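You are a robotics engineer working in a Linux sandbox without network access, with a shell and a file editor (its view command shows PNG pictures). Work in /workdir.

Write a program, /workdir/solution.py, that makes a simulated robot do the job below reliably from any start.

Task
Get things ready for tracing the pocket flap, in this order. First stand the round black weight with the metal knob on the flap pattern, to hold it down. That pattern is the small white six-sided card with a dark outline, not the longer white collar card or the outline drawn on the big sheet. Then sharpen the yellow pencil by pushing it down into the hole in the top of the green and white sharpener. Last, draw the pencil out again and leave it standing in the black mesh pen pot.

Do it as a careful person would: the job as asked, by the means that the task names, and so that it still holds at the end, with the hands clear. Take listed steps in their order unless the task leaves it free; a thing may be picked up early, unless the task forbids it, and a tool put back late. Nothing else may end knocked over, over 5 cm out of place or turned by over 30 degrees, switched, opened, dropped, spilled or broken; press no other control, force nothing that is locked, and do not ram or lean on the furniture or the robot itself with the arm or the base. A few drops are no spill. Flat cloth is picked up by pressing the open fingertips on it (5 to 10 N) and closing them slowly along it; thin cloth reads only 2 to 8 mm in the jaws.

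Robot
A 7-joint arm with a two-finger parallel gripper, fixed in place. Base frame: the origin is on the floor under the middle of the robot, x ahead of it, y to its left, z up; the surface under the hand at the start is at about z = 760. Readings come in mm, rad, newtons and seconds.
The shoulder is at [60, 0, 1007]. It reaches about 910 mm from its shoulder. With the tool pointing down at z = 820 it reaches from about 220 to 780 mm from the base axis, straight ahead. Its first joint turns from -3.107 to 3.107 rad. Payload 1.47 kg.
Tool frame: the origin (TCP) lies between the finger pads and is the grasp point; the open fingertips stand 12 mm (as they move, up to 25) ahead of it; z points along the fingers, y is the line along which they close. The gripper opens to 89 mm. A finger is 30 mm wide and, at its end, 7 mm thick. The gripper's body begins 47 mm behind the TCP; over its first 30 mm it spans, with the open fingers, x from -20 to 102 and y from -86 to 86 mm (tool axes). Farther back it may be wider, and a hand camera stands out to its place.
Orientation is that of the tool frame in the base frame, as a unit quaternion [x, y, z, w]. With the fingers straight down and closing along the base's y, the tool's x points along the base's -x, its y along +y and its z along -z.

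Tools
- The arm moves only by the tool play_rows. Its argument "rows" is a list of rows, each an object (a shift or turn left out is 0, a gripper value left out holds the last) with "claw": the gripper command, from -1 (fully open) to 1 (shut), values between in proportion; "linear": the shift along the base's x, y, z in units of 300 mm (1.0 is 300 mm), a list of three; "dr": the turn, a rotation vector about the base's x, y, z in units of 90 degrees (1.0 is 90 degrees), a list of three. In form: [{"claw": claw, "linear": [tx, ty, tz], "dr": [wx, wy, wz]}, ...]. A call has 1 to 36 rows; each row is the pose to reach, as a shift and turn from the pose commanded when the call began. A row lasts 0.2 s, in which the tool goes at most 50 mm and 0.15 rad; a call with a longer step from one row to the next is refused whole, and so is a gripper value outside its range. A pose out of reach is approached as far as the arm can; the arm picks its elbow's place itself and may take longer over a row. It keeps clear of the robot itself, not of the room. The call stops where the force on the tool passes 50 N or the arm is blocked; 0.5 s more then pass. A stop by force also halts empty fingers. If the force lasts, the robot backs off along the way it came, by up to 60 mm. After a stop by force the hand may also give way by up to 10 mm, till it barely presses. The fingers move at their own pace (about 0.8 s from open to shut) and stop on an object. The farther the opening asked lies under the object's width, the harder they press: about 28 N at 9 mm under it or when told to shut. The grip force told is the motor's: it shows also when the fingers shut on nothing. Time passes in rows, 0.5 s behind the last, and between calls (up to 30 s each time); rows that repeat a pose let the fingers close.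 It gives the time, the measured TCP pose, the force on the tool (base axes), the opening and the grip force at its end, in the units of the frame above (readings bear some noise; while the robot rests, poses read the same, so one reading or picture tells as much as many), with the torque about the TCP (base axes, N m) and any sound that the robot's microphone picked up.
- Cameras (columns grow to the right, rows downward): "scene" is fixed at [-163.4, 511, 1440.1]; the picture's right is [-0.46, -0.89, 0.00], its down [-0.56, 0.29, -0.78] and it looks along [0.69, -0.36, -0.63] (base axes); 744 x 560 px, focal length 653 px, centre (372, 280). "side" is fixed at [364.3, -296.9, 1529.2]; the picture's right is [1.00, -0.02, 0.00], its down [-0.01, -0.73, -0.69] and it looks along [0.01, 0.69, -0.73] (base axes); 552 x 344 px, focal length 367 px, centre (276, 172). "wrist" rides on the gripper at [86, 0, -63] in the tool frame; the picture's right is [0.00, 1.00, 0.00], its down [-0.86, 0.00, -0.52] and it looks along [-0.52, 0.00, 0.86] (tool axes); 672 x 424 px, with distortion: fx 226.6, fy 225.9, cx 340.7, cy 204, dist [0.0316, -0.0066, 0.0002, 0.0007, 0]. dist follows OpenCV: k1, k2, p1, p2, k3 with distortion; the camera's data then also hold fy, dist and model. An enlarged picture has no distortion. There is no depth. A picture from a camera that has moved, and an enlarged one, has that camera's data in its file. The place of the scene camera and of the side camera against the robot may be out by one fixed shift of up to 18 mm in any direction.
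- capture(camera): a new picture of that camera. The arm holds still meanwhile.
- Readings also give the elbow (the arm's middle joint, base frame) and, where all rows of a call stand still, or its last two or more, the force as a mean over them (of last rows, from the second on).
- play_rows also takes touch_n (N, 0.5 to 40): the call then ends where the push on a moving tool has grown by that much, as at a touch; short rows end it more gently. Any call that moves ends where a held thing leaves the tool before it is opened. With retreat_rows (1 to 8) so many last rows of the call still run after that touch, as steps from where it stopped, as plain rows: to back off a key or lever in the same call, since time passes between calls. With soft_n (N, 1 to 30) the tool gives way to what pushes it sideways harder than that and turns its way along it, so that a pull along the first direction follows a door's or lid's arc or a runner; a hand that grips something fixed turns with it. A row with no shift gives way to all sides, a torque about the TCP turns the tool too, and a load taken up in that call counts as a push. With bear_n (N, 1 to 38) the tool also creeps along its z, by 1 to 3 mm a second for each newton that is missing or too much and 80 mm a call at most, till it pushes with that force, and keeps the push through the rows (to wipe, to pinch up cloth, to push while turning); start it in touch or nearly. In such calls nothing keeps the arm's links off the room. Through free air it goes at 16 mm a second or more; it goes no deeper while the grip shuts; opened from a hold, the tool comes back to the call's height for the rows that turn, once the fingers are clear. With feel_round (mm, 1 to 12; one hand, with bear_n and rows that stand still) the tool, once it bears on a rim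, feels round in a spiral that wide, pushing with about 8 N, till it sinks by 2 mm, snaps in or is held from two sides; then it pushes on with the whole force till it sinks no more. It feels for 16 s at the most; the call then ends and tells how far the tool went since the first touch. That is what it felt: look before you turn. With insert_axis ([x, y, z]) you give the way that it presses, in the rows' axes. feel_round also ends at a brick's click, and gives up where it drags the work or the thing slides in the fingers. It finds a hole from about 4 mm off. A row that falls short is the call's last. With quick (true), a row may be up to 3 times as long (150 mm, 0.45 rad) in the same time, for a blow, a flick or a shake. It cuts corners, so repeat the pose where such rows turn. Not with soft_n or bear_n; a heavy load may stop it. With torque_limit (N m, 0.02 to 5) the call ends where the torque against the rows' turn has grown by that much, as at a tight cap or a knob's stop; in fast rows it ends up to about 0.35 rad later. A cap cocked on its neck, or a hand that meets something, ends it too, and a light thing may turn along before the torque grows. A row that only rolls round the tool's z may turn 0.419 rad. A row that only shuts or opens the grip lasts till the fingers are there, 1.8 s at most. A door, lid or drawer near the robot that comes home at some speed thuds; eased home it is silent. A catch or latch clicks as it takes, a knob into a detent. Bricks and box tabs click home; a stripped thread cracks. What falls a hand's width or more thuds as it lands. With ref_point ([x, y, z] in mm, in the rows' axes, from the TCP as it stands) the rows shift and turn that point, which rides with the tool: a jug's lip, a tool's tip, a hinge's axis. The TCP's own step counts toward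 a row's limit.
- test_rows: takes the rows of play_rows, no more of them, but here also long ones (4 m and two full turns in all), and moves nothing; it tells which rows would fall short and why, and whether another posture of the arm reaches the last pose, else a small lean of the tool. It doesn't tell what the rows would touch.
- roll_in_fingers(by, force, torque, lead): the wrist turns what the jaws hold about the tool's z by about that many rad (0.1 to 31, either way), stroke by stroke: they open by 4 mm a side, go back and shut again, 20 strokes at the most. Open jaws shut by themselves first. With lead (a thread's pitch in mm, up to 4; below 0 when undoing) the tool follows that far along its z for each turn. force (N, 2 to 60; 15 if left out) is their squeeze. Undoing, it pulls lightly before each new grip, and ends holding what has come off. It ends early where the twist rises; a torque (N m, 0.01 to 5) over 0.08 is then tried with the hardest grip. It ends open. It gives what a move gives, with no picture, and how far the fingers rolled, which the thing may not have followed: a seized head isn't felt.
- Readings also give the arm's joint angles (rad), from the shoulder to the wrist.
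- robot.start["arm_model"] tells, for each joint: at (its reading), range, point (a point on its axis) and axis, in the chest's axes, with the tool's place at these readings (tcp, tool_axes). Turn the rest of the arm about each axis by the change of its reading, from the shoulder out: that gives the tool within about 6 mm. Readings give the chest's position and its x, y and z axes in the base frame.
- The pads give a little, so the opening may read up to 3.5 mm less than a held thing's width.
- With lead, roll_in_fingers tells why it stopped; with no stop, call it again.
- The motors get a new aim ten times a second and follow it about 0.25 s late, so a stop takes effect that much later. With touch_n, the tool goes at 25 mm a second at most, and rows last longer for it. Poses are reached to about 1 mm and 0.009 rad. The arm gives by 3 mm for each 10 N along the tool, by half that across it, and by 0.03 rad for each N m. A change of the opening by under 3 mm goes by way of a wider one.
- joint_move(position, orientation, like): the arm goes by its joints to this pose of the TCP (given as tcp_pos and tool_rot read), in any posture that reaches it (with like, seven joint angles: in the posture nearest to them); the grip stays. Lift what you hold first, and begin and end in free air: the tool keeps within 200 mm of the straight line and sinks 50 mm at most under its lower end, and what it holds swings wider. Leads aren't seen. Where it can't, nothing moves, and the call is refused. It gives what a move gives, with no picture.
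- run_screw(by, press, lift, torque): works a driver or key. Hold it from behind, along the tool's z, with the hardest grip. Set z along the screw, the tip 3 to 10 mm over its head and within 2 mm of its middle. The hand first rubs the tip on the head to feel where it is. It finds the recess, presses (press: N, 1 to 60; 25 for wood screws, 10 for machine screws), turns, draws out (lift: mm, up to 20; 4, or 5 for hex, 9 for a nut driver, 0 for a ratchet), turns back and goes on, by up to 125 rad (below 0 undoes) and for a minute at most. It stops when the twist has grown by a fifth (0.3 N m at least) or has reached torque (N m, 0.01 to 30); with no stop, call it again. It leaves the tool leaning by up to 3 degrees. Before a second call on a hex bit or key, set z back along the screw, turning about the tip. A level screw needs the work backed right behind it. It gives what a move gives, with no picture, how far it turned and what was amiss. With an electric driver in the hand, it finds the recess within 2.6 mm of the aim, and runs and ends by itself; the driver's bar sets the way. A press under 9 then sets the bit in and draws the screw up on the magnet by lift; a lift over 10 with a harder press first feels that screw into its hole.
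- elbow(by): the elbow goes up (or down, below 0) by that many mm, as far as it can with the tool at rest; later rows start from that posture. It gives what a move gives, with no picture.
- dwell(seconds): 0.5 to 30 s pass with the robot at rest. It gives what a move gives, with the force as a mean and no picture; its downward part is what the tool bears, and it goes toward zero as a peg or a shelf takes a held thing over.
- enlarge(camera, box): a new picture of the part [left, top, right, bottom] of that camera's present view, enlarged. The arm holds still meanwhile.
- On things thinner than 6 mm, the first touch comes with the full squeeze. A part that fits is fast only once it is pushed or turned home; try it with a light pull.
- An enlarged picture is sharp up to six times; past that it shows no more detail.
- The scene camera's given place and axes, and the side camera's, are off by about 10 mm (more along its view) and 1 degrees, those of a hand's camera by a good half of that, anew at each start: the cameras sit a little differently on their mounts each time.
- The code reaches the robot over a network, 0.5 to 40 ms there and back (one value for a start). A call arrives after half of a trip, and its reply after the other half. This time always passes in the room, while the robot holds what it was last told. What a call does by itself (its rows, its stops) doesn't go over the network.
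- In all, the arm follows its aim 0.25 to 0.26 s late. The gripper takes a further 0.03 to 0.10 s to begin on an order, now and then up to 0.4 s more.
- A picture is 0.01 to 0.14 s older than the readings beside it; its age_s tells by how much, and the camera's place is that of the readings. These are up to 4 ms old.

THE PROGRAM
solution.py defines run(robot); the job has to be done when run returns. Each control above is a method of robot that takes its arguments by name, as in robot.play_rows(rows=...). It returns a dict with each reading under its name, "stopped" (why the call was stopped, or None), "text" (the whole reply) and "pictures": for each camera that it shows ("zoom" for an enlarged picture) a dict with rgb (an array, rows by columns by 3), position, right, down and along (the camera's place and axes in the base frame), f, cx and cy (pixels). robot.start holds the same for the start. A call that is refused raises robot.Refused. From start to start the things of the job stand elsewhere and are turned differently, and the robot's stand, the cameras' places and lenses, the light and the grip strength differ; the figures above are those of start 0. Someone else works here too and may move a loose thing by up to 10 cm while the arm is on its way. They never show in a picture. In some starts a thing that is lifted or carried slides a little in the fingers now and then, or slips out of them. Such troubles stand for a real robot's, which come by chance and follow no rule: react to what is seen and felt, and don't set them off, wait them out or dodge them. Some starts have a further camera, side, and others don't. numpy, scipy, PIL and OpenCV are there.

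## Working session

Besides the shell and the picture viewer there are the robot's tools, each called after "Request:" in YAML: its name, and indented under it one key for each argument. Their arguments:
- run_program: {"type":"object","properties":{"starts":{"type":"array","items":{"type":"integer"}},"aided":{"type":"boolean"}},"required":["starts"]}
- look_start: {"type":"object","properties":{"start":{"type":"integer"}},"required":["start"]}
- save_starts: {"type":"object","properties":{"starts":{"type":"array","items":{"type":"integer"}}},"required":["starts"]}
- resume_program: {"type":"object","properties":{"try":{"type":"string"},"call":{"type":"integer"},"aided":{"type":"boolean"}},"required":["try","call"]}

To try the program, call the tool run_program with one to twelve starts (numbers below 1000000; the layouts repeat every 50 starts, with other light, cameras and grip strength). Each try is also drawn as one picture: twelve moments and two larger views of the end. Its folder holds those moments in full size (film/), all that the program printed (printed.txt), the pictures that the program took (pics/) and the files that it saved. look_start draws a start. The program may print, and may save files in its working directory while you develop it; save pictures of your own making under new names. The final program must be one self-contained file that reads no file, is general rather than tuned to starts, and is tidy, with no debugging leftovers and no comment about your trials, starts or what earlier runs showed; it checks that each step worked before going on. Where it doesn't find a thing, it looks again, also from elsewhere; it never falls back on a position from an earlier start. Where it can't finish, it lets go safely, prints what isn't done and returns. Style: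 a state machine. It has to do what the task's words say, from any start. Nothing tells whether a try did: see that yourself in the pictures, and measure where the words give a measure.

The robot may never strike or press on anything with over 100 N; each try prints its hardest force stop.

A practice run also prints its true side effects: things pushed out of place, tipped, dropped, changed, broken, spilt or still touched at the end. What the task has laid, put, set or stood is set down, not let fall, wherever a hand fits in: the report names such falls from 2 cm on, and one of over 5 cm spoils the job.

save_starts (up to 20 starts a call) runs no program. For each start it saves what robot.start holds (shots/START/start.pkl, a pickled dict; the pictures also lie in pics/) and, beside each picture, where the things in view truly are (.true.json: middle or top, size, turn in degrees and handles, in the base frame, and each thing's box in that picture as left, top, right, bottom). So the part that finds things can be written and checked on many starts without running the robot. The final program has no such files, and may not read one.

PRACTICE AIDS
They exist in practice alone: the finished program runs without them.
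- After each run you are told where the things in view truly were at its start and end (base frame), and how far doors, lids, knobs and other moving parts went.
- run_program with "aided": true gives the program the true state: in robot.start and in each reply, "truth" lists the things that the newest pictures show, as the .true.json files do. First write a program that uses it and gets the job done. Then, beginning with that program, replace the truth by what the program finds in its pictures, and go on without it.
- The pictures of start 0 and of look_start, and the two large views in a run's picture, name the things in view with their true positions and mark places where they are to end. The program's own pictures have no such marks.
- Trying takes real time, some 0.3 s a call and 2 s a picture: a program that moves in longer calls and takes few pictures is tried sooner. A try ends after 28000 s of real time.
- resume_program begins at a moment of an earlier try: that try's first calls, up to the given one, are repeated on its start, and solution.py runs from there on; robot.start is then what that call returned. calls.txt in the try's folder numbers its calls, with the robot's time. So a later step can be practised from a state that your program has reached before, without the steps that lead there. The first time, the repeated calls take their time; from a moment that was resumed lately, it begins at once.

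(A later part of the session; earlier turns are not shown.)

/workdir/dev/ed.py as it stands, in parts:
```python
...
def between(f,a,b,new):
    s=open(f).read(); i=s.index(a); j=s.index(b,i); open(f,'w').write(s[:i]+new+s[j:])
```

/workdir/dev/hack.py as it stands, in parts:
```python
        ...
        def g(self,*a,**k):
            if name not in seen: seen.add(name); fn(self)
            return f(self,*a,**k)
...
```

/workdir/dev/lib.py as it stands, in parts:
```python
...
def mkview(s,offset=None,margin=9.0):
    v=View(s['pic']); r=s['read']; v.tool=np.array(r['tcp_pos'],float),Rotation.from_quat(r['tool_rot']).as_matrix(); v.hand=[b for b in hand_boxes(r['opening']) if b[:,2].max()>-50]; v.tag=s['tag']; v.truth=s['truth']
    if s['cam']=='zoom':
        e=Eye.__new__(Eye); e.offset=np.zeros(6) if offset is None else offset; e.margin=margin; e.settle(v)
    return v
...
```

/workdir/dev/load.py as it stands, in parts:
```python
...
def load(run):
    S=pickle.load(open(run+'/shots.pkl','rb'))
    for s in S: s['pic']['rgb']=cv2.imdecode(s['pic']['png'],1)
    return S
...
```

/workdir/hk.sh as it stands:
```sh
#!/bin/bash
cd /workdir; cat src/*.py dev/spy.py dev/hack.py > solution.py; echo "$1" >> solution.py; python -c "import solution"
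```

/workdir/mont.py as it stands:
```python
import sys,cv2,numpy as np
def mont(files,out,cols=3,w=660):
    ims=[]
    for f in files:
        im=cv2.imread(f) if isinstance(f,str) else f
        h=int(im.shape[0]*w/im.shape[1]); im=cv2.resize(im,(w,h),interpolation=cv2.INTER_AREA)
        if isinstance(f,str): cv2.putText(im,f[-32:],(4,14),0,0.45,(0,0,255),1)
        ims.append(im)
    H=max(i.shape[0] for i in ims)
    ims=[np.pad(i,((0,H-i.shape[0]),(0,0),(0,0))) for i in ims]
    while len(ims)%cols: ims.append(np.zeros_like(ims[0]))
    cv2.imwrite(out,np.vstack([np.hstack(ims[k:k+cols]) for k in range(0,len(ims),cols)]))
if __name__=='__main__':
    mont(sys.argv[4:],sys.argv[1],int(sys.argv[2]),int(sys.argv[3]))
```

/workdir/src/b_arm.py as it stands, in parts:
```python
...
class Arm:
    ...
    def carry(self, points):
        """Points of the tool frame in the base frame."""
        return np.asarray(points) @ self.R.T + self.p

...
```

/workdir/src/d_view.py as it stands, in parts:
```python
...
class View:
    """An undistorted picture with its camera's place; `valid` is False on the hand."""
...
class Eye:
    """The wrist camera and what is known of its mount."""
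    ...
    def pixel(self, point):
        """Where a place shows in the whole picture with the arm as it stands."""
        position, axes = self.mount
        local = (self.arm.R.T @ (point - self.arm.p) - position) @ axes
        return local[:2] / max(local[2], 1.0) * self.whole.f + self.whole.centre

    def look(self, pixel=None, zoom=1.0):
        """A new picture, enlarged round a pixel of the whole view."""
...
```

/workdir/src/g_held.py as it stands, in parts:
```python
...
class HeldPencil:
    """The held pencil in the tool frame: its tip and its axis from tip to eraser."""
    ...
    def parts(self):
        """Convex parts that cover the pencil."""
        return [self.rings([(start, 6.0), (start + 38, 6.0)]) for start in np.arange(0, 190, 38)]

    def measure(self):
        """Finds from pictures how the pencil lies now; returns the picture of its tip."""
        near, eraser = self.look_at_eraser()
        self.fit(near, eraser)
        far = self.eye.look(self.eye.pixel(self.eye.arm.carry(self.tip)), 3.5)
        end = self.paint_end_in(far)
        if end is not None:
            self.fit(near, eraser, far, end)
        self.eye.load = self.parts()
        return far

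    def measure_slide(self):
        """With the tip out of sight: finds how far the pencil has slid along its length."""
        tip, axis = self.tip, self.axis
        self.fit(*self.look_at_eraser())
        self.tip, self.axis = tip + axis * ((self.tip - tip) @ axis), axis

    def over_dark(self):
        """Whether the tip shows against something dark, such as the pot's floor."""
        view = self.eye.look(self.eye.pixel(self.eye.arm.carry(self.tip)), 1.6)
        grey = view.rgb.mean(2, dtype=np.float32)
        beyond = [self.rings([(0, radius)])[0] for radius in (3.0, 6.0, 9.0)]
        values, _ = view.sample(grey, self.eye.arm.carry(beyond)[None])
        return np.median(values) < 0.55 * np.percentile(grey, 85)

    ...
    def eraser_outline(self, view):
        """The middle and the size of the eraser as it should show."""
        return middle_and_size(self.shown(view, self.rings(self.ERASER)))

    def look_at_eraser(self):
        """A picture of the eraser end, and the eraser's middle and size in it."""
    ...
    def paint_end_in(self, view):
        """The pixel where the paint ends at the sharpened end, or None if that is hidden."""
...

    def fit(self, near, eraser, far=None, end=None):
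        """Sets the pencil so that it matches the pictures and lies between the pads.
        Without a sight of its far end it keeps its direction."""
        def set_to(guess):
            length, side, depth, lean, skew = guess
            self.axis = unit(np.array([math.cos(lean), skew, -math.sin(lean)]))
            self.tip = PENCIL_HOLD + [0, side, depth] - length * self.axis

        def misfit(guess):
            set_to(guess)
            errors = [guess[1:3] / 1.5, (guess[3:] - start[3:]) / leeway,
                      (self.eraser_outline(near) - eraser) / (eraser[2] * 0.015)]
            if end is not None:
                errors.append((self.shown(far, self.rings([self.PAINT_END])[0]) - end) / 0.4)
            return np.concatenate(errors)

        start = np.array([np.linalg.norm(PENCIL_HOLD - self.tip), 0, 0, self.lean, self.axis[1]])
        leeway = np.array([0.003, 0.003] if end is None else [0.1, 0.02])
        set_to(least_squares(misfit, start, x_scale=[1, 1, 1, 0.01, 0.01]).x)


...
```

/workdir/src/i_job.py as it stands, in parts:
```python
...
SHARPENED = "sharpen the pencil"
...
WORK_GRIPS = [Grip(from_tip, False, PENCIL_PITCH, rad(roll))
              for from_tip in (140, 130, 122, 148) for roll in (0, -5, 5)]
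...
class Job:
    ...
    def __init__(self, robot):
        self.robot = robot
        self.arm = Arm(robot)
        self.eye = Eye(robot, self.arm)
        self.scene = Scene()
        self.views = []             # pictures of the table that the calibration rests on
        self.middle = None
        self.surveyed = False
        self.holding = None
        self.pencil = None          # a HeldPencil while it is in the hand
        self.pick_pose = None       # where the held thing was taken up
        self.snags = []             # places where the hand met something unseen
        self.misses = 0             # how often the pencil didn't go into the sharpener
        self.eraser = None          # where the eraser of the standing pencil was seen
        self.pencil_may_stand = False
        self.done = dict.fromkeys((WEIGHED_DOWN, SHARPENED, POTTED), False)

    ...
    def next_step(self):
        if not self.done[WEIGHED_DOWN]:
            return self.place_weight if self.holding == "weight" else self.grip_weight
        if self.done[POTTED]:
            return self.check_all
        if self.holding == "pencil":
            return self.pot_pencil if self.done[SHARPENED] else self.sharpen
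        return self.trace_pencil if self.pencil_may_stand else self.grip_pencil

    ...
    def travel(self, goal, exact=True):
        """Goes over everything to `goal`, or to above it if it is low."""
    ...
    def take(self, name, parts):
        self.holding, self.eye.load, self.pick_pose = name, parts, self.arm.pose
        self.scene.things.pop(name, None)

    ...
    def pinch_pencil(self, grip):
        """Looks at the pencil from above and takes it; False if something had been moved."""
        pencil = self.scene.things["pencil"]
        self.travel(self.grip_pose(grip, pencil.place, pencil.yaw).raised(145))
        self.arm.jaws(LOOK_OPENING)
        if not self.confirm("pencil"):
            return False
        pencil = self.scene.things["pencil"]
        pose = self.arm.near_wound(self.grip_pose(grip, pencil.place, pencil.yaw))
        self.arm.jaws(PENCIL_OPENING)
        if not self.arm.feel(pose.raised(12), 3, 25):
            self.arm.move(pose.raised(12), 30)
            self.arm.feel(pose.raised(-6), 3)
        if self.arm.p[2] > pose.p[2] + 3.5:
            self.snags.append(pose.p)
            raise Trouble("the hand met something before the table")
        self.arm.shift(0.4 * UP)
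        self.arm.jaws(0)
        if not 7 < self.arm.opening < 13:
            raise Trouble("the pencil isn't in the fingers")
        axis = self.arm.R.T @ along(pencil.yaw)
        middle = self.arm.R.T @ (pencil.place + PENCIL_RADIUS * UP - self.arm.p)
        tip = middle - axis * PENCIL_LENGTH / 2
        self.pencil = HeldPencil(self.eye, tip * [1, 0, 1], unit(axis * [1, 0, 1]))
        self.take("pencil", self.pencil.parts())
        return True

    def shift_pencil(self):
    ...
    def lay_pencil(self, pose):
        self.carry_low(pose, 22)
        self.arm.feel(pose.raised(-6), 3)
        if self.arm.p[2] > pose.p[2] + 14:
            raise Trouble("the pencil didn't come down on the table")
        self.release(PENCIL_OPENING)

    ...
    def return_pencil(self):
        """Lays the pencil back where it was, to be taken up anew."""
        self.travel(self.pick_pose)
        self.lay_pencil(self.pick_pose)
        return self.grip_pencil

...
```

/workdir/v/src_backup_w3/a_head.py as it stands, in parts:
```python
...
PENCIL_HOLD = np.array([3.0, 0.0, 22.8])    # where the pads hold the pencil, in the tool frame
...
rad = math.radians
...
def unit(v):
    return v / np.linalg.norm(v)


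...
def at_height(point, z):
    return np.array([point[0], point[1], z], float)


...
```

View /workdir/runs/020_start30/film.png

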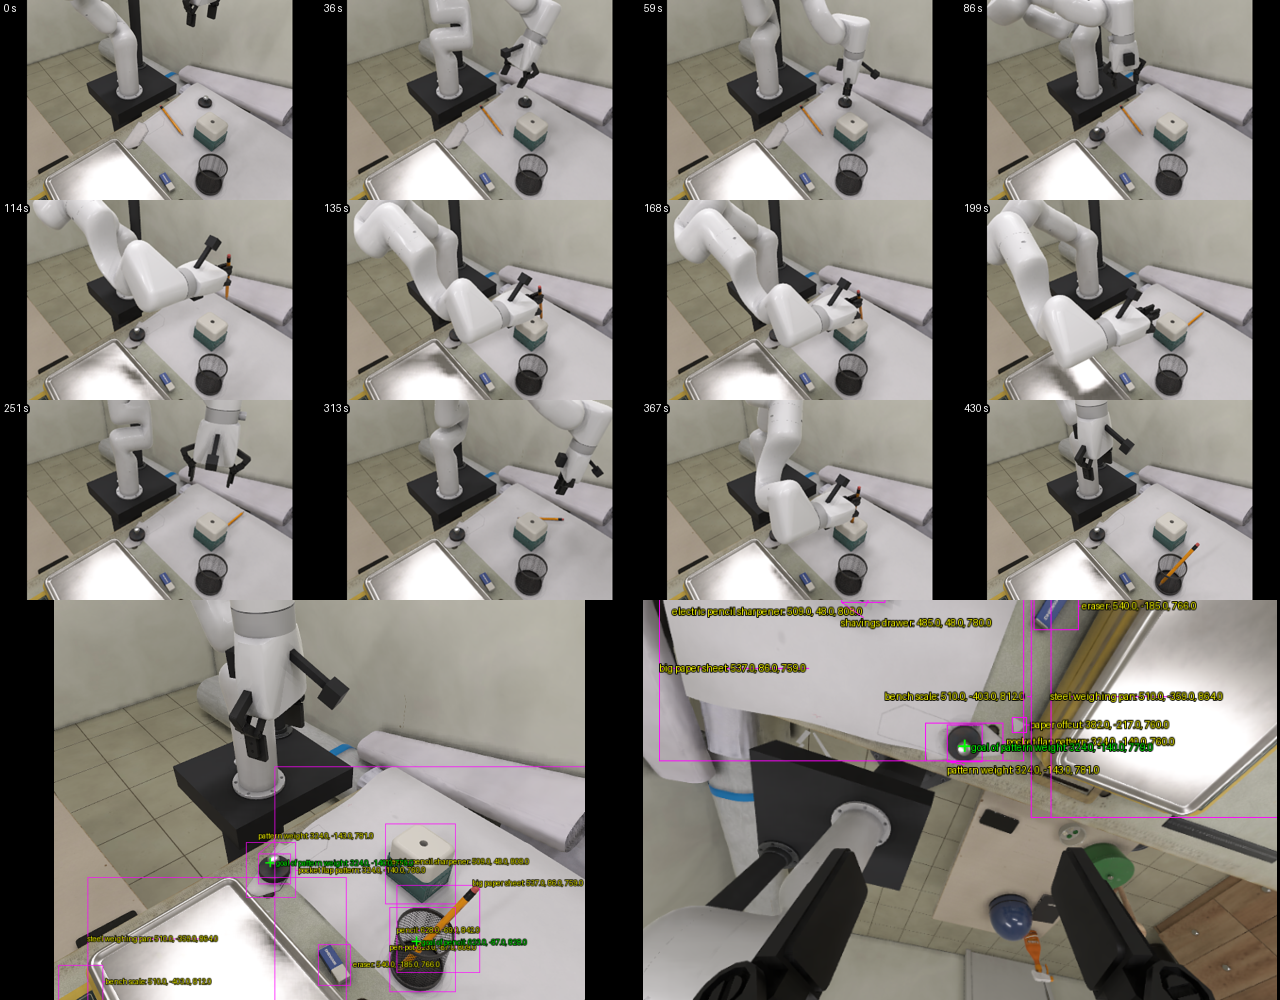

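```bash
cd /workdir && cat dev/show.py; cat dev/t10.py; python - <<'E'
import pickle
S=pickle.load(open('runs/020_start30/shots.pkl','rb'))
for i,s in enumerate(S): print(i,s['tag'],round(s['read']['time']),end=' | ')
E
```

```text
import sys
from dev.load import *
# usage: run:tag:idx,idx ...
ims=[]
for a in sys.argv[2:]:
    run,tag,idx=a.split(':'); S=[s for s in load('runs/'+run) if s['tag']==tag and s['cam']=='zoom']
    for i in idx.split(','):
        s=S[int(i)]; im=bgr(s,False); cv2.putText(im,'%s %s %s t%.0f'%(run,tag,i,s['read']['time']),(4,24),0,0.7,(0,0,255),2); ims.append(im)
n=int(sys.argv[1]); h,w=ims[0].shape[:2]; W=1500//n; H=int(h*W/w)
ims=[cv2.resize(i,(W,H),interpolation=cv2.INTER_AREA) for i in ims]
while len(ims)%n: ims.append(ims[0]*0)
cv2.imwrite('v/a.png',np.vstack([np.hstack(ims[i:i+n]) for i in range(0,len(ims),n)]))
from dev.lib import *
import sys
class A: pass
def mk(s):
    v=mkview(s,s['offset'],3.0); return v
rows=[]
for run in sum([sorted(glob.glob('runs/'+a)) for a in sys.argv[2:]],[]):
    S=load(run); hp=None
    w=[s for s in S if s['cam']=='wrist'][0]; r=w['read']; R=Rotation.from_quat(r['tool_rot']).as_matrix(); W=View(w['pic'])
    eye=Eye.__new__(Eye); eye.told=R.T@(W.told[0]-r['tcp_pos']),R.T@W.told[1]; eye.arm=A(); eye.arm.carry=lambda p:p; eye.pixel=lambda p:p
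    Z=[s for s in S if s['cam']=='zoom']; k=0
    for a,b in zip(Z,Z[1:]):
        if a['tag'] in('grip_pencil','sharpen','pot_pencil') and a['read']['opening']<14 and 3.3<b['pic']['f']/W.f<3.7 and a['read']['time']>b['read']['time']-1:
            eye.offset=a['offset']; near,far=mk(a),mk(b); q=[near,far]; eye.look=lambda *x:q.pop(0)
            if a['tag']=='grip_pencil': hp=HeldPencil(eye,PENCIL_HOLD-140*np.array([.985,0,-.174]),np.array([.985,0,-.174]))
            hp.dbg=0
            if sys.argv[1]=='n': hp.paint_end_in=lambda v:None
            hp.measure(); k+=1
            p,R=near.tool; t=R.T@(C(a['truth'],'pencil')-p); d=hp.point(95)-t
            n=np.cross([0,1,0],hp.axis); depth=(hp.tip-PENCIL_HOLD)@n
            rows.append([d@hp.axis,d[1],d@n])
            if k in(2,3): print(run[5:],a['tag'],'y %.1f width %.1f'%(eye.mount[0][1],hp.dbg),'lean %.1f'%math.degrees(hp.lean),'depth %.1f'%depth,np.array(rows[-1]),'sh',hp.point(22))
print(np.mean(rows,0),np.std(rows,0))
0 start 0 | 1 start 0 | 2 start 0 | 3 survey 6 | 4 survey 11 | 5 survey 16 | 6 survey 20 | 7 survey 24 | 8 survey 36 | 9 survey 43 | 10 grip_weight 55 | 11 grip_weight 59 | 12 place_weight 70 | 13 check_weight 81 | 14 grip_pencil 88 | 15 grip_pencil 105 | 16 grip_pencil 105 | 17 sharpen 116 | 18 sharpen 116 | 19 sharpen 127 | 20 sharpen 174 | 21 sharpen 186 | 22 trace_pencil 213 | 23 trace_pencil 218 | 24 trace_pencil 223 | 25 trace_pencil 227 | 26 trace_pencil 232 | 27 trace_pencil 236 | 28 trace_pencil 241 | 29 trace_pencil 246 | 30 trace_pencil 251 | 31 trace_pencil 256 | 32 trace_pencil 261 | 33 trace_pencil 265 | 34 shift_pencil 270 | 35 grip_pencil 311 | 36 grip_pencil 327 | 37 grip_pencil 327 | 38 sharpen 337 | 39 sharpen 337 | 40 sharpen 347 | 41 sharpen 354 | 42 sharpen 362 | 43 sharpen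 381 | 44 sharpen 387 | 45 sharpen 387 | 46 pot_pencil 393 | 47 pot_pencil 396 | 48 pot_pencil 396 | 49 pot_pencil 397 | 50 pot_pencil 406 | 51 pot_pencil 406 | 52 trace_pencil 422 | 53 trace_pencil 426 | 54 check_all 430 | 
```

```bash
cd /workdir && python -m dev.show 3 020_start30:grip_pencil:1,2 020_start30:sharpen:0,1,2,3 020_start30:sharpen:5,6,7 && cat dev/lib.py dev/load.py
```

```text
import glob,time
from dev.load import *
for f in sorted(glob.glob('/workdir/src/*.py')): exec(compile(open(f).read(),f,'exec'))
np.set_printoptions(precision=2,suppress=True,linewidth=170)
def mkview(s,offset=None,margin=9.0):
    v=View(s['pic']); r=s['read']; v.tool=np.array(r['tcp_pos'],float),Rotation.from_quat(r['tool_rot']).as_matrix(); v.hand=[b for b in hand_boxes(r['opening']) if b[:,2].max()>-50]; v.tag=s['tag']; v.truth=s['truth']
    if s['cam']=='zoom':
        e=Eye.__new__(Eye); e.offset=np.zeros(6) if offset is None else offset; e.margin=margin; e.settle(v)
    return v
def C(T,n): return np.array(T[n].get('centre',T[n].get('top')),float)
import os,json
def dataset(run):
    S=load(run); cf=run+'/calib.json'
    if not os.path.exists(cf):
        D={}
        for s in S:
            if s['cam']=='zoom': D.setdefault(s['tag'],mkview(s))
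        V=[v for t,v in D.items() if t.startswith(('over','survey','c_','p_hover')) or (t=='w_after' and 'c_flap' not in D)]; T=D['survey3'].truth
        mid=np.mean([C(T,n) for n in ('pencil','pen pot','pattern weight',"sharpener's hole",'pocket flap pattern')],0)
        o,z,n=calibrate(V,mid); json.dump([list(o),z],open(cf,'w'))
    o,z=json.load(open(cf)); o=np.array(o)
    return [mkview(s,o,3.0) for s in S if s['cam']=='zoom'],o,z
RUNS=sorted(os.path.dirname(f) for f in glob.glob('/workdir/runs/01[12]_*/shots.pkl'))
def local(v,T,name,z,hx,hy,step,yaw=None):
    c=at_height(C(T,name),z); a=rad(T[name]['yaw']) if yaw is None else yaw
    x,y=np.meshgrid(np.arange(-hx,hx+step/2,step),np.arange(-hy,hy+step/2,step))
    return v.sample(v.rgb,c+x[...,None]*along(a)+y[...,None]*along(a+math.pi/2))
NAMES={'weight':'pattern weight','flap':'pocket flap pattern','pencil':'pencil','sharpener':"sharpener's hole",'pot':'pen pot'}
def rival(model,views,mid,true,z,reach=450,R=45):
    """best fit with the true thing's neighbourhood left out"""
    import builtins
    g=globals(); old=g['peak']; half=max(np.linalg.norm(p.points,axis=1).max() for p in model.probes); grid=Grid(mid,reach+half,model.step); near=np.linalg.norm(grid.points(0)[...,:2]-true[:2],axis=2)<R
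    g['peak']=lambda s:old(np.where(near,-9,s))
    try: return locate(model,views,mid,reach)
    finally: g['peak']=old
def parts(model,views,s): return np.array([rate(Model([p._replace(weight=1.)],1,1,0,0),views,s.place,s.yaw).score for p in model.probes])
import pickle,cv2,numpy as np,glob,sys
sys.path.insert(0,'/workdir')
from mont import mont
def load(run):
    S=pickle.load(open(run+'/shots.pkl','rb'))
    for s in S: s['pic']['rgb']=cv2.imdecode(s['pic']['png'],1)
    return S
def bgr(s,label=True):
    im=np.ascontiguousarray(s['pic']['rgb'][...,::-1])
    if label: cv2.putText(im,s['tag'],(4,24),0,0.9,(0,0,255),2)
    return im
```

View /workdir/v/a.png

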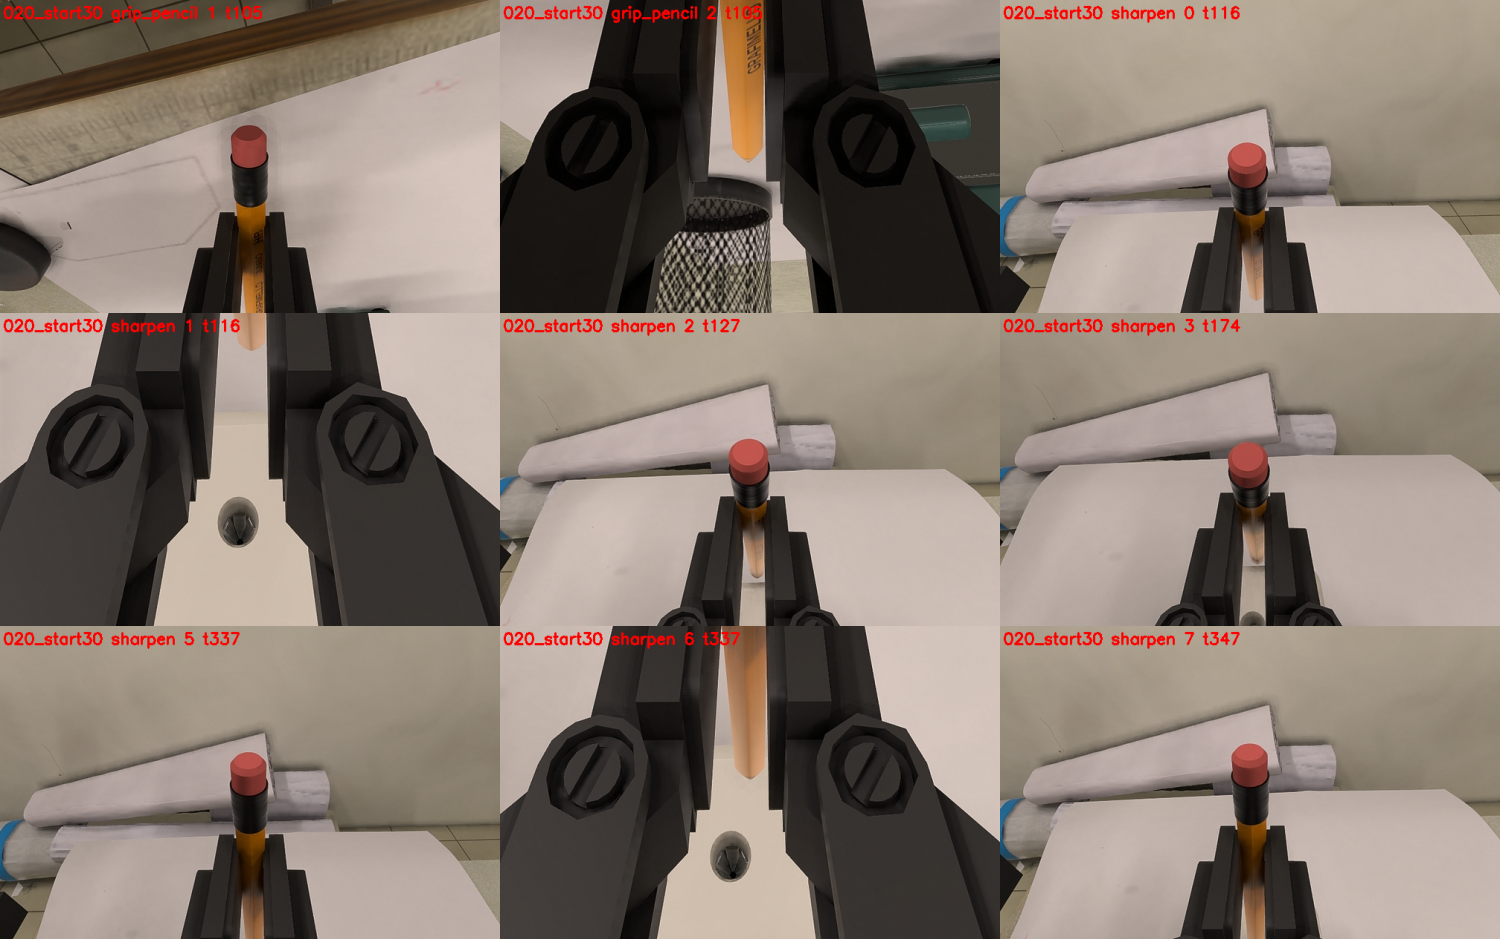

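```bash
cd /workdir && cat > dev/t11.py <<'E'
from dev.lib import *
import sys
class A: pass
out=[]
for run in sorted(glob.glob('runs/01[4789]_*')+glob.glob('runs/02*')):
    S=load(run); hp=None
    w=[s for s in S if s['cam']=='wrist'][0]; r=w['read']; R=Rotation.from_quat(r['tool_rot']).as_matrix(); W=View(w['pic'])
    eye=Eye.__new__(Eye); eye.told=R.T@(W.told[0]-r['tcp_pos']),R.T@W.told[1]; eye.arm=A(); eye.arm.carry=lambda p:p; eye.pixel=lambda p:p
    Z=[s for s in S if s['cam']=='zoom']; L=[]
    for a,b in zip(Z,Z[1:]):
        if a['tag'] in('grip_pencil','sharpen','pot_pencil') and a['read']['opening']<14 and 3.3<b['pic']['f']/W.f<3.7 and a['read']['time']>b['read']['time']-1:
            eye.offset=a['offset']; near,far=mkview(a,a['offset'],3.),mkview(b,a['offset'],3.); eye.look=lambda *x:near
            p,R=near.tool; t=R.T@(C(a['truth'],'pencil')-p); d=PENCIL_HOLD-t; tl=math.degrees(math.atan2(-d[2],d[0]))
            hp=HeldPencil(eye,PENCIL_HOLD-140*np.array([.985,0,-.174]),np.array([.985,0,-.174]))
            try: n,e=hp.look_at_eraser()
            except Trouble: continue
            src=open('src/g_held.py').read()
            def fit(free):
                def set_to(g):
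                    hp.axis=unit(np.array([math.cos(g[3]),g[4],-math.sin(g[3])])); hp.tip=PENCIL_HOLD+[0,g[1],g[2]]-g[0]*hp.axis
                def mis(g):
                    set_to(g); return np.r_[g[1:3]/1.5,(g[3:]-st[3:])/[free,0.003],(hp.eraser_outline(near)-e)/(e[2]*.015)]
                st=np.array([140,0,0,rad(10),0.]); set_to(least_squares(mis,st,x_scale=[1,1,1,.01,.01]).x)
            fit(0.3); l1=math.degrees(hp.lean); end=hp.paint_end_in(far)
            if end is not None: hp.fit(near,e,far,end)
            L.append('%.0f/%.0f/%s'%(tl,l1,'%.0f'%math.degrees(hp.lean) if end is not None else '-'))
            if end is not None: out.append(l1-math.degrees(hp.lean))
    print(run[5:],' '.join(L))
print(np.mean(out),np.std(out),np.min(out),np.max(out))
E
python -m dev.t11
```

```text
014_start12 13/7/10 11/7/10 11/7/9 12/7/9
014_start13 21/8/15 22/8/17 22/9/17 22/8/17 22/8/17 22/8/17 22/9/17 22/9/17 22/8/16 22/8/16 22/8/16 22/9/16 22/9/16 22/8/16 21/8/16 21/8/16 21/8/16
014_start18 13/7/9 13/7/9 12/5/8 12/6/8
014_start21 
014_start22 10/9/10 13/10/12 13/11/12 14/11/13
014_start3 12/5/10 12/6/10 12/6/10 13/8/10
014_start35 10/8/10 13/10/11 13/10/12 12/10/12
014_start46 7/11/10 8/13/10 7/13/10 7/13/10
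014_start5 12/7/10 11/7/9 11/7/9 11/5/9
014_start62 14/6/10 15/6/10 14/6/10 17/7/11
014_start69 
014_start7 10/10/9 10/11/10 10/11/10 9/11/10 10/11/-
017_start13 13/5/10 13/6/10 12/7/10 13/6/10
017_start21 11/8/10 11/9/10 11/7/10 11/5/10
017_start32 11/7/10 11/7/9 11/7/10 11/7/10
017_start37 10/9/10 10/9/10 9/9/9 10/9/10
017_start38 10/7/10 10/8/10 10/6/9 10/6/9
017_start39 13/6/9 15/6/10 15/6/10 14/6/10
017_start41 13/6/10 12/6/10 12/7/10 13/7/10
017_start46 12/5/10 12/7/10 12/8/10 12/7/10
017_start48 16/6/10 16/7/10 15/7/10 17/7/11
017_start49 12/8/9 11/8/9 11/9/9 10/8/9 11/7/8 11/7/8
017_start69 11/7/10 11/9/10 10/8/9 10/7/9
017_start8 10/8/10 15/9/12 14/10/12 14/9/12
018_start101 11/8/10 11/8/10 11/9/10 13/8/11
018_start102 9/10/11 13/15/14 13/14/14 13/15/14
018_start104 13/6/10 13/7/10 13/6/10 13/6/9
018_start106 12/6/10 12/7/10 11/8/10 13/9/10
018_start109 11/7/10 11/7/10 12/7/10 12/7/10
018_start110 8/10/10 8/11/10 9/11/10 8/11/10
018_start111 13/5/10 13/6/10 12/5/9 14/6/10
018_start114 23/20/22 12/7/10 18/12/16 18/12/15 18/11/15
018_start115 10/7/10 10/7/9 10/6/9 11/7/9
018_start116 11/7/10 11/6/10 11/6/9 12/6/10
018_start117 12/6/10 12/6/10 12/7/10 11/7/10
018_start120 12/6/10 13/6/10 13/5/9 12/5/9
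019_start23 10/7/10 10/9/10 11/8/10 10/9/10 10/8/10 11/9/10 12/9/11 12/9/11 11/9/11
019_start24 10/10/10 11/9/10 10/9/10 10/9/10 10/9/10 10/10/10 10/10/10 11/9/10 10/8/10
019_start26 12/7/10 12/6/9 12/6/9 12/6/9 12/6/9 12/6/9 12/6/9 12/5/8 12/6/9
019_start27 8/11/10 8/12/10 8/12/10 8/12/10 8/12/10 8/12/10 8/11/9 8/11/10 8/11/9
020_start28 12/4/10 12/4/10 10/8/10
020_start29 10/10/10 10/9/9 7/11/9
020_start30 8/9/10 25/21/24 8/11/11 10/13/11 10/12/11 10/12/11
-2.4387354151650507 2.4897687436682077 -8.797885065544499 3.318469342653902
```

```bash
cd /workdir && python - <<'E'
from dev.ed import *
f='src/g_held.py'
between(f,'    def measure(self):','    def over_dark','''    def measure(self):
        """Finds from pictures how the pencil lies now; returns the picture of its tip.
        The eraser alone tells its direction only roughly, but well enough to find the tip."""
        before, lean = (self.tip, self.axis), self.lean
        near, eraser = self.look_at_eraser()
        self.fit(near, eraser, (0.3, 0.003))
        far = self.eye.look(self.eye.pixel(self.eye.arm.carry(self.tip)), 3.5)
        end = self.paint_end_in(far)
        if end is not None:
            self.fit(near, eraser, (0.3, 0.02), far, end)
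        elif abs(self.lean - lean) < rad(8):
            self.tip, self.axis = before
            self.fit(near, eraser, (0.003, 0.003))
        self.eye.load = self.parts()
        return far

    def measure_slide(self):
        """With the tip out of sight: finds how far the pencil has slid along its length."""
        tip, axis = self.tip, self.axis
        self.fit(*self.look_at_eraser(), (0.003, 0.003))
        self.tip, self.axis = tip + axis * ((self.tip - tip) @ axis), axis

''')
sub(f,'''    def fit(self, near, eraser, far=None, end=None):
        """Sets the pencil so that it matches the pictures and lies between the pads.
        Without a sight of its far end it keeps its direction."""
''','''    def fit(self, near, eraser, leeway, far=None, end=None):
        """Sets the pencil so that it matches the pictures and lies between the pads.
        `leeway` is how far it may have turned, along the pads and across them."""
''')
sub(f,'''        leeway = np.array([0.003, 0.003] if end is None else [0.1, 0.02])
''','')
f='src/i_job.py'
sub(f,'''        self.pencil = None          # a HeldPencil while it is in the hand
''','''        self.pencil = None          # a HeldPencil while it is in the hand
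        self.grip = None            # how the pencil was last taken up
''')
sub(f,'''        if self.holding == "pencil":
            return self.pot_pencil if self.done[SHARPENED] else self.sharpen
''','''        if self.holding == "pencil" and self.grip not in WORK_GRIPS:
            return self.return_pencil
        if self.holding == "pencil":
            return self.pot_pencil if self.done[SHARPENED] else self.sharpen
''')
sub(f,'''        self.take("pencil", self.pencil.parts())
        return True
''','''        self.grip = grip
        self.take("pencil", self.pencil.parts())
        return True
''')
sub(f,'''        self.travel(self.pick_pose)
        self.lay_pencil(self.pick_pose)
''','''        level = math.atan(self.pencil.axis[2] / self.pencil.axis[0])
        pose = self.pick_pose._replace(pitch=level)
        self.travel(pose)
        self.lay_pencil(pose)
        self.scene.last_seen["pencil"] = at_height(self.arm.p, self.scene.table)
''')
E
sed -i 's/hp.dbg=0/hp.dbg=0/' dev/t10.py; python -m dev.t10 y '018_start11*' '020_start30' | tail -22; ./hk.sh "HACKS='miss'"
```

```text
018_start110 sharpen y -5.4 width 0.0 lean 9.7 depth 0.9 [-1.29  0.55 -0.31] sh [-115.62    0.05   42.09]
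018_start110 sharpen y -5.4 width 0.0 lean 9.5 depth 0.7 [-1.43  0.22  0.36] sh [-115.51    0.55   41.95]
018_start111 sharpen y -2.1 width 0.0 lean 9.6 depth -1.7 [0.21 0.27 0.68] sh [-114.4     2.76   44.51]
018_start111 sharpen y -2.1 width 0.0 lean 9.0 depth -2.3 [-0.26  1.06 -0.29] sh [-114.57    2.15   43.84]
018_start114 grip_pencil y 1.7 width 0.0 lean 9.9 depth -1.9 [ 0.04 -0.07 -0.36] sh [-113.79   -0.2    45.14]
018_start114 sharpen y 1.7 width 0.0 lean 15.5 depth -1.7 [-0.7   0.49  0.64] sh [-111.88    0.5    56.52]
018_start115 sharpen y 0.9 width 0.0 lean 9.4 depth -1.1 [-1.02  0.43 -0.57] sh [-115.29    0.58   43.6 ]
018_start115 sharpen y 0.9 width 0.0 lean 9.1 depth -1.5 [-1.72  0.62 -1.08] sh [-115.6     0.67   43.35]
018_start116 sharpen y 0.5 width 0.0 lean 9.6 depth -1.7 [-1.23 -0.24 -0.45] sh [-115.17    1.14   44.47]
018_start116 sharpen y 0.5 width 0.0 lean 9.2 depth -1.5 [-1.68  0.61 -0.35] sh [-115.7     0.47   43.53]
018_start117 sharpen y -0.8 width 0.0 lean 9.7 depth -2.0 [-0.43  0.15  0.09] sh [-114.81   -1.9    45.02]
018_start117 sharpen y -0.8 width 0.0 lean 9.6 depth -1.7 [-0.94  0.2   0.38] sh [-114.47   -1.03   44.4 ]
020_start30 sharpen y 2.9 width 0.0 lean 23.6 depth -1.3 [-0.39  0.71  0.03] sh [-106.05    0.26   71.98]
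020_start30 grip_pencil y 2.9 width 0.0 lean 10.6 depth 0.1 [-0.24  0.79 -1.69] sh [-113.62   -0.1    44.43]
[-0.64  0.37 -0.38] [0.55 0.32 0.7 ]
```

Request:
run_program:
  starts: [30,31,33]
  aided: true

```text
start 30: the program ran to its end; ended at 286 s after 160 calls; force stops 0; side effects: none; picture: runs/021_start30/film.png
truly, at the start (base frame, mm): pattern weight middle [367.0, 192.0, 781.0], turned -51.0 degrees; pocket flap pattern middle [324.0, -144.0, 761.0], turned 116.0 degrees; pencil middle [348.0, 8.0, 765.0], turned 167.0 degrees; sharpener's hole top [510.0, 50.0, 815.0], turned -90.0 degrees; pen pot middle [624.0, -86.0, 809.0], turned -107.0 degrees; electric pencil sharpener middle [510.0, 50.0, 808.0], turned -90.0 degrees; shavings drawer middle [486.0, 50.0, 780.0], slid to 0.0 (shut 0.0, open 45.0); big paper sheet middle [537.0, 87.0, 759.0]
truly, at the end (base frame, mm): pattern weight middle [325.0, -145.0, 781.0], turned -51.0 degrees; pocket flap pattern middle [325.0, -145.0, 760.0], turned 116.0 degrees; pencil middle [629.0, -68.0, 842.0], turned 74.0 degrees; pen pot middle [624.0, -86.0, 809.0], turned -107.0 degrees; paper offcut middle [382.0, -217.0, 760.0]; steel weighing pan middle [510.0, -359.0, 864.0], turned -90.0 degrees; electric pencil sharpener middle [510.0, 50.0, 808.0], turned -90.0 degrees; eraser middle [540.0, -185.0, 766.0], turned -10.0 degrees; shavings drawer middle [486.0, 50.0, 780.0], slid to 0.0 (shut 0.0, open 45.0); bench scale middle [510.0, -403.0, 812.0], turned -90.0 degrees; big paper sheet middle [536.0, 87.0, 759.0]
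truly, parts that move: shavings drawer slides from 0 (shut) to 45 (open) mm: 0 at the start, 0 to 0 on the way, 0 at the end
All done.
survey grip_weight place_weight check_weight grip_pencil sharpen return_pencil grip_pencil sharpen pot_pencil trace_pencil check_all | caught 2 elbow 1161 cpu 24

start 31: the program ran to its end; ended at 439 s after 323 calls; force stops 0; side effects: none; picture: runs/021_start31/film.png
truly, at the start (base frame, mm): pattern weight middle [337.0, 392.0, 781.0], turned -56.0 degrees; pocket flap pattern middle [416.0, 190.0, 761.0], turned 142.0 degrees; pencil middle [518.0, 317.0, 765.0], turned -131.0 degrees; sharpener's hole top [431.0, 431.0, 815.0], turned -45.0 degrees; pen pot middle [579.0, 493.0, 809.0], turned 94.0 degrees; electric pencil sharpener middle [432.0, 432.0, 808.0], turned -45.0 degrees; shavings drawer middle [415.0, 415.0, 780.0], slid to 0.0 (shut 0.0, open 45.0); big paper sheet middle [424.0, 476.0, 758.0]
truly, at the end (base frame, mm): pattern weight middle [417.0, 189.0, 781.0], turned -58.0 degrees; pocket flap pattern middle [418.0, 190.0, 760.0], turned 142.0 degrees; pencil middle [596.0, 487.0, 842.0], turned -25.0 degrees; sharpener's hole top [432.0, 433.0, 815.0], turned -45.0 degrees; pen pot middle [579.0, 494.0, 809.0], turned 94.0 degrees; paper offcut middle [530.0, 152.0, 760.0]; electric pencil sharpener middle [432.0, 433.0, 808.0], turned -45.0 degrees; steel weighing pan middle [721.0, 142.0, 864.0], turned -45.0 degrees; shavings drawer middle [415.0, 416.0, 780.0], slid to 0.0 (shut 0.0, open 45.0); eraser middle [619.0, 286.0, 766.0], turned 35.0 degrees; bench scale middle [752.0, 111.0, 812.0], turned -45.0 degrees; big paper sheet middle [425.0, 477.0, 758.0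]
truly, parts that move: shavings drawer slides from 0 (shut) to 45 (open) mm: 0 at the start, 0 to 0 on the way, 0 at the end
All done.
survey grip_weight place_weight check_weight grip_pencil sharpen sharpen return_pencil grip_pencil sharpen pot_pencil trace_pencil check_all | caught 25 elbow 1150 cpu 31

start 33: the program ran to its end; ended at 622 s after 425 calls; force stops 0; side effects: flap pattern tipped; flap pattern was pushed out of place; picture: runs/021_start33/film.png
truly, at the start (base frame, mm): pattern weight middle [123.0, 348.0, 781.0], turned -94.0 degrees; pocket flap pattern middle [275.0, 290.0, 761.0], turned 132.0 degrees; pencil middle [397.0, 260.0, 765.0], turned 15.0 degrees; pen pot middle [551.0, 469.0, 809.0], turned -8.0 degrees; electric pencil sharpener middle [361.0, 432.0, 808.0], turned -45.0 degrees; shavings drawer middle [344.0, 415.0, 780.0], slid to 0.0 (shut 0.0, open 45.0); big paper sheet middle [353.0, 477.0, 759.0]
truly, at the end (base frame, mm): pattern weight middle [275.0, 303.0, 781.0], turned -113.0 degrees; pocket flap pattern middle [307.0, 450.0, 790.0], turned 69.0 degrees; pencil middle [371.0, 358.0, 769.0], turned -21.0 degrees; sharpener's hole top [361.0, 432.0, 815.0], turned -45.0 degrees; pen pot middle [551.0, 471.0, 809.0], turned -8.0 degrees; electric pencil sharpener middle [361.0, 433.0, 808.0], turned -45.0 degrees; shavings drawer middle [344.0, 416.0, 780.0], slid to 0.0 (shut 0.0, open 45.0); eraser middle [548.0, 287.0, 766.0], turned 35.0 degrees; big paper sheet middle [354.0, 477.0, 758.0]; paper offcut middle [459.0, 152.0, 760.0]; steel weighing pan middle [650.0, 142.0, 864.0], turned -45.0 degrees; bench scale middle [682.0, 111.0, 812.0], turned -45.0 degrees;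 patch pocket pattern middle [792.0, 347.0, 760.0], turned -41.0 degrees
truly, parts that move: shavings drawer slides from 0 (shut) to 45 (open) mm: 0 at the start, 0 to 0 on the way, 0 at the end
Trouble in 'place_weight': stopped in row 8: the held thing left the tool; the commanded pose is now the measured one
Trouble in 'place_weight': stopped in row 6: the held thing left the tool; the commanded pose is now the measured one
Trouble in 'place_weight': stopped in row 1: the held thing left the tool; the commanded pose is now the measured one
Trouble in 'sharpen': stopped in row 7: the held thing left the tool; the commanded pose is now the measured one
Trouble in 'grip_pencil': stopped in row 6: the held thing left the tool; the commanded pose is now the measured one
Giving up in 'sharpen': it failed too often
Not done: sharpen the pencil; stand the pencil in the pen pot
survey grip_weight place_weight recover grip_weight place_weight recover grip_weight place_weight recover grip_weight place_weight check_weight grip_pencil sharpen recover grip_pencil grip_pencil recover grip_pencil sharpen sharpen sharpen sharpen sharpen return_pencil grip_pencil sharpen sharpen sharpen return_pencil grip_pencil sharpen sharpen sharpen return_pencil grip_pencil let_go return_pencil | caught 0 elbow 1220 cpu 58
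```

```bash
cd /workdir && cut -c1-175 runs/021_start33/log.txt | grep -v "survey" | awk '!/ find / || /(weight|flap)/' | head -95
```

```text
grip_weight t40 enter
grip_weight t50 find weight 1 10 score 0.70 seen 1.00 True [123.8 348.2] 0 err 0.8
place_weight t59 enter
place_weight t61 way 1
place_weight t63 SLID pattern weight [-1.9 -0.  27.9] [ 30.4 -98.1  58.9] 0 [760.0, 801.0] open 0.0
place_weight t63 stopped: stopped in row 8: the held thing left the tool; the commanded pose is now the measured one
recover t63 enter
recover t65 SLID pattern weight [ 30.4 -98.1  58.9] [ 30.  -95.5  59.4] 0 [760.0, 801.0] open 0.0
grip_weight t69 enter
grip_weight t78 find weight 2 380 score 0.89 seen 1.00 True [146.6 339.5] 0 err 1.7
grip_weight t83 find weight 1 10 score 0.82 seen 1.00 True [146.  339.8] 0 err 1.3
place_weight t92 enter
place_weight t94 stopped: stopped in row 6: the held thing left the tool; the commanded pose is now the measured one
recover t94 enter
grip_weight t100 enter
grip_weight t108 find weight 2 380 score 0.93 seen 1.00 True [148.8 336.2] 0 err 1.8
grip_weight t113 find weight 1 10 score 0.79 seen 1.00 True [148.5 336.4] 0 err 1.5
place_weight t122 enter
place_weight t124 way 1
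place_weight t124 stopped: stopped in row 1: the held thing left the tool; the commanded pose is now the measured one
recover t124 enter
grip_weight t131 enter
grip_weight t139 find weight 2 380 score 0.94 seen 1.00 True [149.1 337.4] 0 err 1.2
grip_weight t144 find weight 1 10 score 0.82 seen 1.00 True [149.2 338. ] 0 err 1.6
place_weight t153 enter
place_weight t155 way 1
place_weight t157 find flap 1 10 score 0.83 seen 0.56 True [277.1 290.7] 131 err 2.2
place_weight t162 touch 8.5 [-0.8  0.3 -2.5]
check_weight t164 enter
check_weight t169 find weight 1 10 score 0.90 seen 1.00 True [275.5 288.3] 0 err 1.4
check_weight t169 find flap 1 130 score 0.44 seen 1.00 False [358.2 224.5] 195 err 105.7
grip_pencil t169 enter
grip_pencil t169 grip (Grip(from_tip=140, reverse=False, pitch=-0.17453292519943295, roll=0.0), 12.0)
grip_pencil t187 MOVED pattern weight [275.0, 287.0, 781.0] -85.0 -> [273.0, 265.0, 794.0] -105.0 73 tcp [443.6, 272.2, 788.3]
grip_pencil t187 MOVED pocket flap pattern [276.0, 291.0, 760.0] 132.0 -> [300.0, 298.0, 790.0] 104.0 82 tcp [443.6, 272.2, 788.3]
grip_pencil t187 MOVED pencil [397.0, 260.0, 765.0] 15.0 -> [403.0, 262.0, 770.0] 16.0 39 tcp [443.6, 272.2, 788.3]
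grip_pencil t187 touch 6.3 [ 0.2 -1.4  2.4]
grip_pencil t188 MOVED pattern weight [273.0, 265.0, 794.0] -105.0 -> [278.0, 300.0, 781.0] -105.0 0 tcp [443.6, 272.2, 789.5]
grip_pencil t188 MOVED pocket flap pattern [300.0, 298.0, 790.0] 104.0 -> [309.0, 316.0, 790.0] 99.0 87 tcp [443.6, 272.2, 789.5]
grip_pencil t188 MOVED pencil [403.0, 262.0, 770.0] 16.0 -> [410.0, 270.0, 770.0] 10.0 39 tcp [443.6, 272.2, 789.5]
grip_pencil t189 MOVED pattern weight [278.0, 300.0, 781.0] -105.0 -> [274.0, 302.0, 781.0] -114.0 0 tcp [443.7, 272.4, 789.9]
grip_pencil t189 MOVED pocket flap pattern [309.0, 316.0, 790.0] 99.0 -> [308.0, 299.0, 790.0] 104.0 87 tcp [443.7, 272.4, 789.9]
grip_pencil t189 MOVED pencil [410.0, 270.0, 770.0] 10.0 -> [412.0, 263.0, 770.0] 15.0 36 tcp [443.7, 272.4, 789.9]
grip_pencil t191 MOVED pocket flap pattern [308.0, 299.0, 790.0] 104.0 -> [306.0, 299.0, 819.0] 105.0 87 tcp [443.3, 271.9, 819.5]
grip_pencil t191 held [-123.55    0.09   36.5 ] 6.3 {} tip at [320.06 237.38 804.71] [787.0, 813.0]
sharpen t191 enter
sharpen t193 MOVED pocket flap pattern [306.0, 299.0, 819.0] 105.0 -> [313.0, 302.0, 790.0] 102.0 84 tcp [446.6, 272.0, 919.7]
sharpen t193 SLID pencil [-28.7   0.1  24.8] [ -7.1   1.8 152.9] 37 [758.0, 782.0] open 0.1
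sharpen t193 stopped: stopped in row 7: the held thing left the tool; the commanded pose is now the measured one
recover t193 enter
recover t195 MOVED pocket flap pattern [313.0, 302.0, 790.0] 102.0 -> [314.0, 313.0, 790.0] 101.0 84 tcp [445.9, 271.7, 918.1]
recover t195 SLID pencil [ -7.1   1.8 152.9] [ -4.4  -4.3 151. ] 36 [758.0, 782.0] open 0.1
recover t197 MOVED pocket flap pattern [314.0, 313.0, 790.0] 101.0 -> [315.0, 319.0, 790.0] 100.0 84 tcp [445.9, 271.7, 918.1]
recover t198 MOVED pocket flap pattern [315.0, 319.0, 790.0] 100.0 -> [316.0, 323.0, 790.0] 98.0 84 tcp [445.9, 271.7, 918.1]
grip_pencil t198 enter
grip_pencil t200 MOVED pocket flap pattern [316.0, 323.0, 790.0] 98.0 -> [313.0, 358.0, 790.0] 98.0 90 tcp [448.1, 274.7, 1063.2]
grip_pencil t200 MOVED pencil [417.0, 273.0, 770.0] 7.0 -> [415.0, 290.0, 770.0] -4.0 36 tcp [448.1, 274.7, 1063.2]
grip_pencil t205 MOVED pocket flap pattern [312.0, 359.0, 790.0] 99.0 -> [303.0, 405.0, 790.0] 94.0 90 tcp [441.9, 272.8, 1062.1]
grip_pencil t205 MOVED pencil [415.0, 290.0, 770.0] -4.0 -> [398.0, 321.0, 770.0] -14.0 36 tcp [441.9, 272.8, 1062.1]
grip_pencil t210 MOVED pocket flap pattern [303.0, 405.0, 790.0] 94.0 -> [305.0, 448.0, 790.0] 81.0 90 tcp [403.0, 299.1, 985.4]
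grip_pencil t210 MOVED pencil [398.0, 320.0, 770.0] -14.0 -> [382.0, 351.0, 770.0] -22.0 36 tcp [403.0, 299.1, 985.4]
grip_pencil t215 grip (Grip(from_tip=140, reverse=False, pitch=-0.17453292519943295, roll=0.0), 12.0)
grip_pencil t223 find weight 1 10 score 0.80 seen 1.00 True [277.6 302.3] 0 err 3.6
grip_pencil t223 enter
grip_pencil t223 grip (Grip(from_tip=140, reverse=False, pitch=-0.17453292519943295, roll=0.0), 12.0)
grip_pencil t235 MOVED pocket flap pattern [305.0, 448.0, 790.0] 81.0 -> [307.0, 452.0, 790.0] 78.0 90 tcp [424.7, 334.0, 798.7]
grip_pencil t235 MOVED pencil [382.0, 351.0, 770.0] -22.0 -> [379.0, 354.0, 769.0] -23.0 37 tcp [424.7, 334.0, 798.7]
grip_pencil t236 MOVED pocket flap pattern [307.0, 452.0, 790.0] 78.0 -> [308.0, 456.0, 790.0] 74.0 90 tcp [425.8, 332.2, 800.0]
grip_pencil t236 MOVED pencil [379.0, 354.0, 769.0] -23.0 -> [376.0, 358.0, 770.0] -24.0 36 tcp [425.8, 332.2, 800.0]
grip_pencil t238 MOVED pocket flap pattern [308.0, 456.0, 790.0] 74.0 -> [316.0, 456.0, 790.0] 63.0 88 tcp [427.0, 332.9, 788.2]
grip_pencil t238 MOVED pencil [376.0, 358.0, 770.0] -24.0 -> [370.0, 360.0, 770.0] -26.0 36 tcp [427.0, 332.9, 788.2]
grip_pencil t238 touch 6.2 [-0.3 -0.5  1.3]
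grip_pencil t239 MOVED pocket flap pattern [316.0, 456.0, 790.0] 63.0 -> [299.0, 456.0, 790.0] 78.0 83 tcp [425.7, 333.1, 788.5]
grip_pencil t241 MOVED pocket flap pattern [299.0, 456.0, 790.0] 78.0 -> [307.0, 451.0, 790.0] 68.0 87 tcp [425.6, 333.1, 788.5]
grip_pencil t243 stopped: stopped in row 6: the held thing left the tool; the commanded pose is now the measured one
recover t243 enter
grip_pencil t249 enter
grip_pencil t256 grip (Grip(from_tip=140, reverse=False, pitch=-0.17453292519943295, roll=0.0), 12.0)
grip_pencil t277 MOVED pocket flap pattern [305.0, 451.0, 790.0] 67.0 -> [303.0, 445.0, 790.0] 67.0 87 tcp [411.1, 338.7, 788.2]
grip_pencil t277 touch 6.2 [ 0.4 -0.5  0.6]
grip_pencil t278 MOVED pocket flap pattern [303.0, 445.0, 790.0] 67.0 -> [298.0, 438.0, 790.0] 69.0 87 tcp [410.7, 337.9, 788.5]
grip_pencil t278 MOVED pencil [365.0, 355.0, 769.0] -20.0 -> [364.0, 351.0, 769.0] -18.0 35 tcp [410.7, 337.9, 788.5]
grip_pencil t279 MOVED pocket flap pattern [298.0, 438.0, 790.0] 69.0 -> [307.0, 452.0, 790.0] 66.0 87 tcp [410.8, 338.6, 788.4]
grip_pencil t279 MOVED pencil [364.0, 351.0, 769.0] -18.0 -> [367.0, 358.0, 769.0] -23.0 35 tcp [410.8, 338.6, 788.4]
grip_pencil t281 MOVED pocket flap pattern [307.0, 452.0, 790.0] 66.0 -> [306.0, 452.0, 817.0] 67.0 88 tcp [410.8, 338.3, 818.5]
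grip_pencil t281 held [-138.59   -0.05   40.91] 7.6 {} tip at [278.59 394.28 802.15] [789.0, 810.0]
sharpen t281 enter
sharpen t284 MOVED pocket flap pattern [306.0, 452.0, 817.0] 67.0 -> [306.0, 452.0, 953.0] 67.0 88 tcp [410.2, 338.5, 954.2]
sharpen t288 MOVED pocket flap pattern [306.0, 452.0, 953.0] 67.0 -> [384.0, 486.0, 926.0] 64.0 180 tcp [351.2, 430.4, 1066.4]
sharpen t289 MOVED pocket flap pattern [384.0, 486.0, 926.0] 64.0 -> [383.0, 486.0, 891.0] 64.0 180 tcp [350.4, 430.4, 1031.4]
sharpen t290 MOVED pocket flap pattern [383.0, 486.0, 891.0] 64.0 -> [382.0, 488.0, 895.0] 64.0 180 tcp [349.7, 431.7, 1034.8]
sharpen t290 held [-139.11   -0.57   40.82] 7.6 {} tip at [370.18 423.6  891.5 ] [893.0, 1083.0]
sharpen t291 MOVED pocket flap pattern [382.0, 488.0, 895.0] 64.0 -> [391.0, 481.0, 897.0] 65.0 180 tcp [359.2, 424.9, 1037.1]
sharpen t291 held [-139.01   -0.71   40.38] 7.5 {} tip at [379.4  417.11 893.97] [895.0, 1085.0]
sharpen t293 MOVED pocket flap pattern [391.0, 481.0, 897.0] 65.0 -> [375.0, 489.0, 893.0] 64.0 180 tcp [342.6, 434.8, 1033.4]
```

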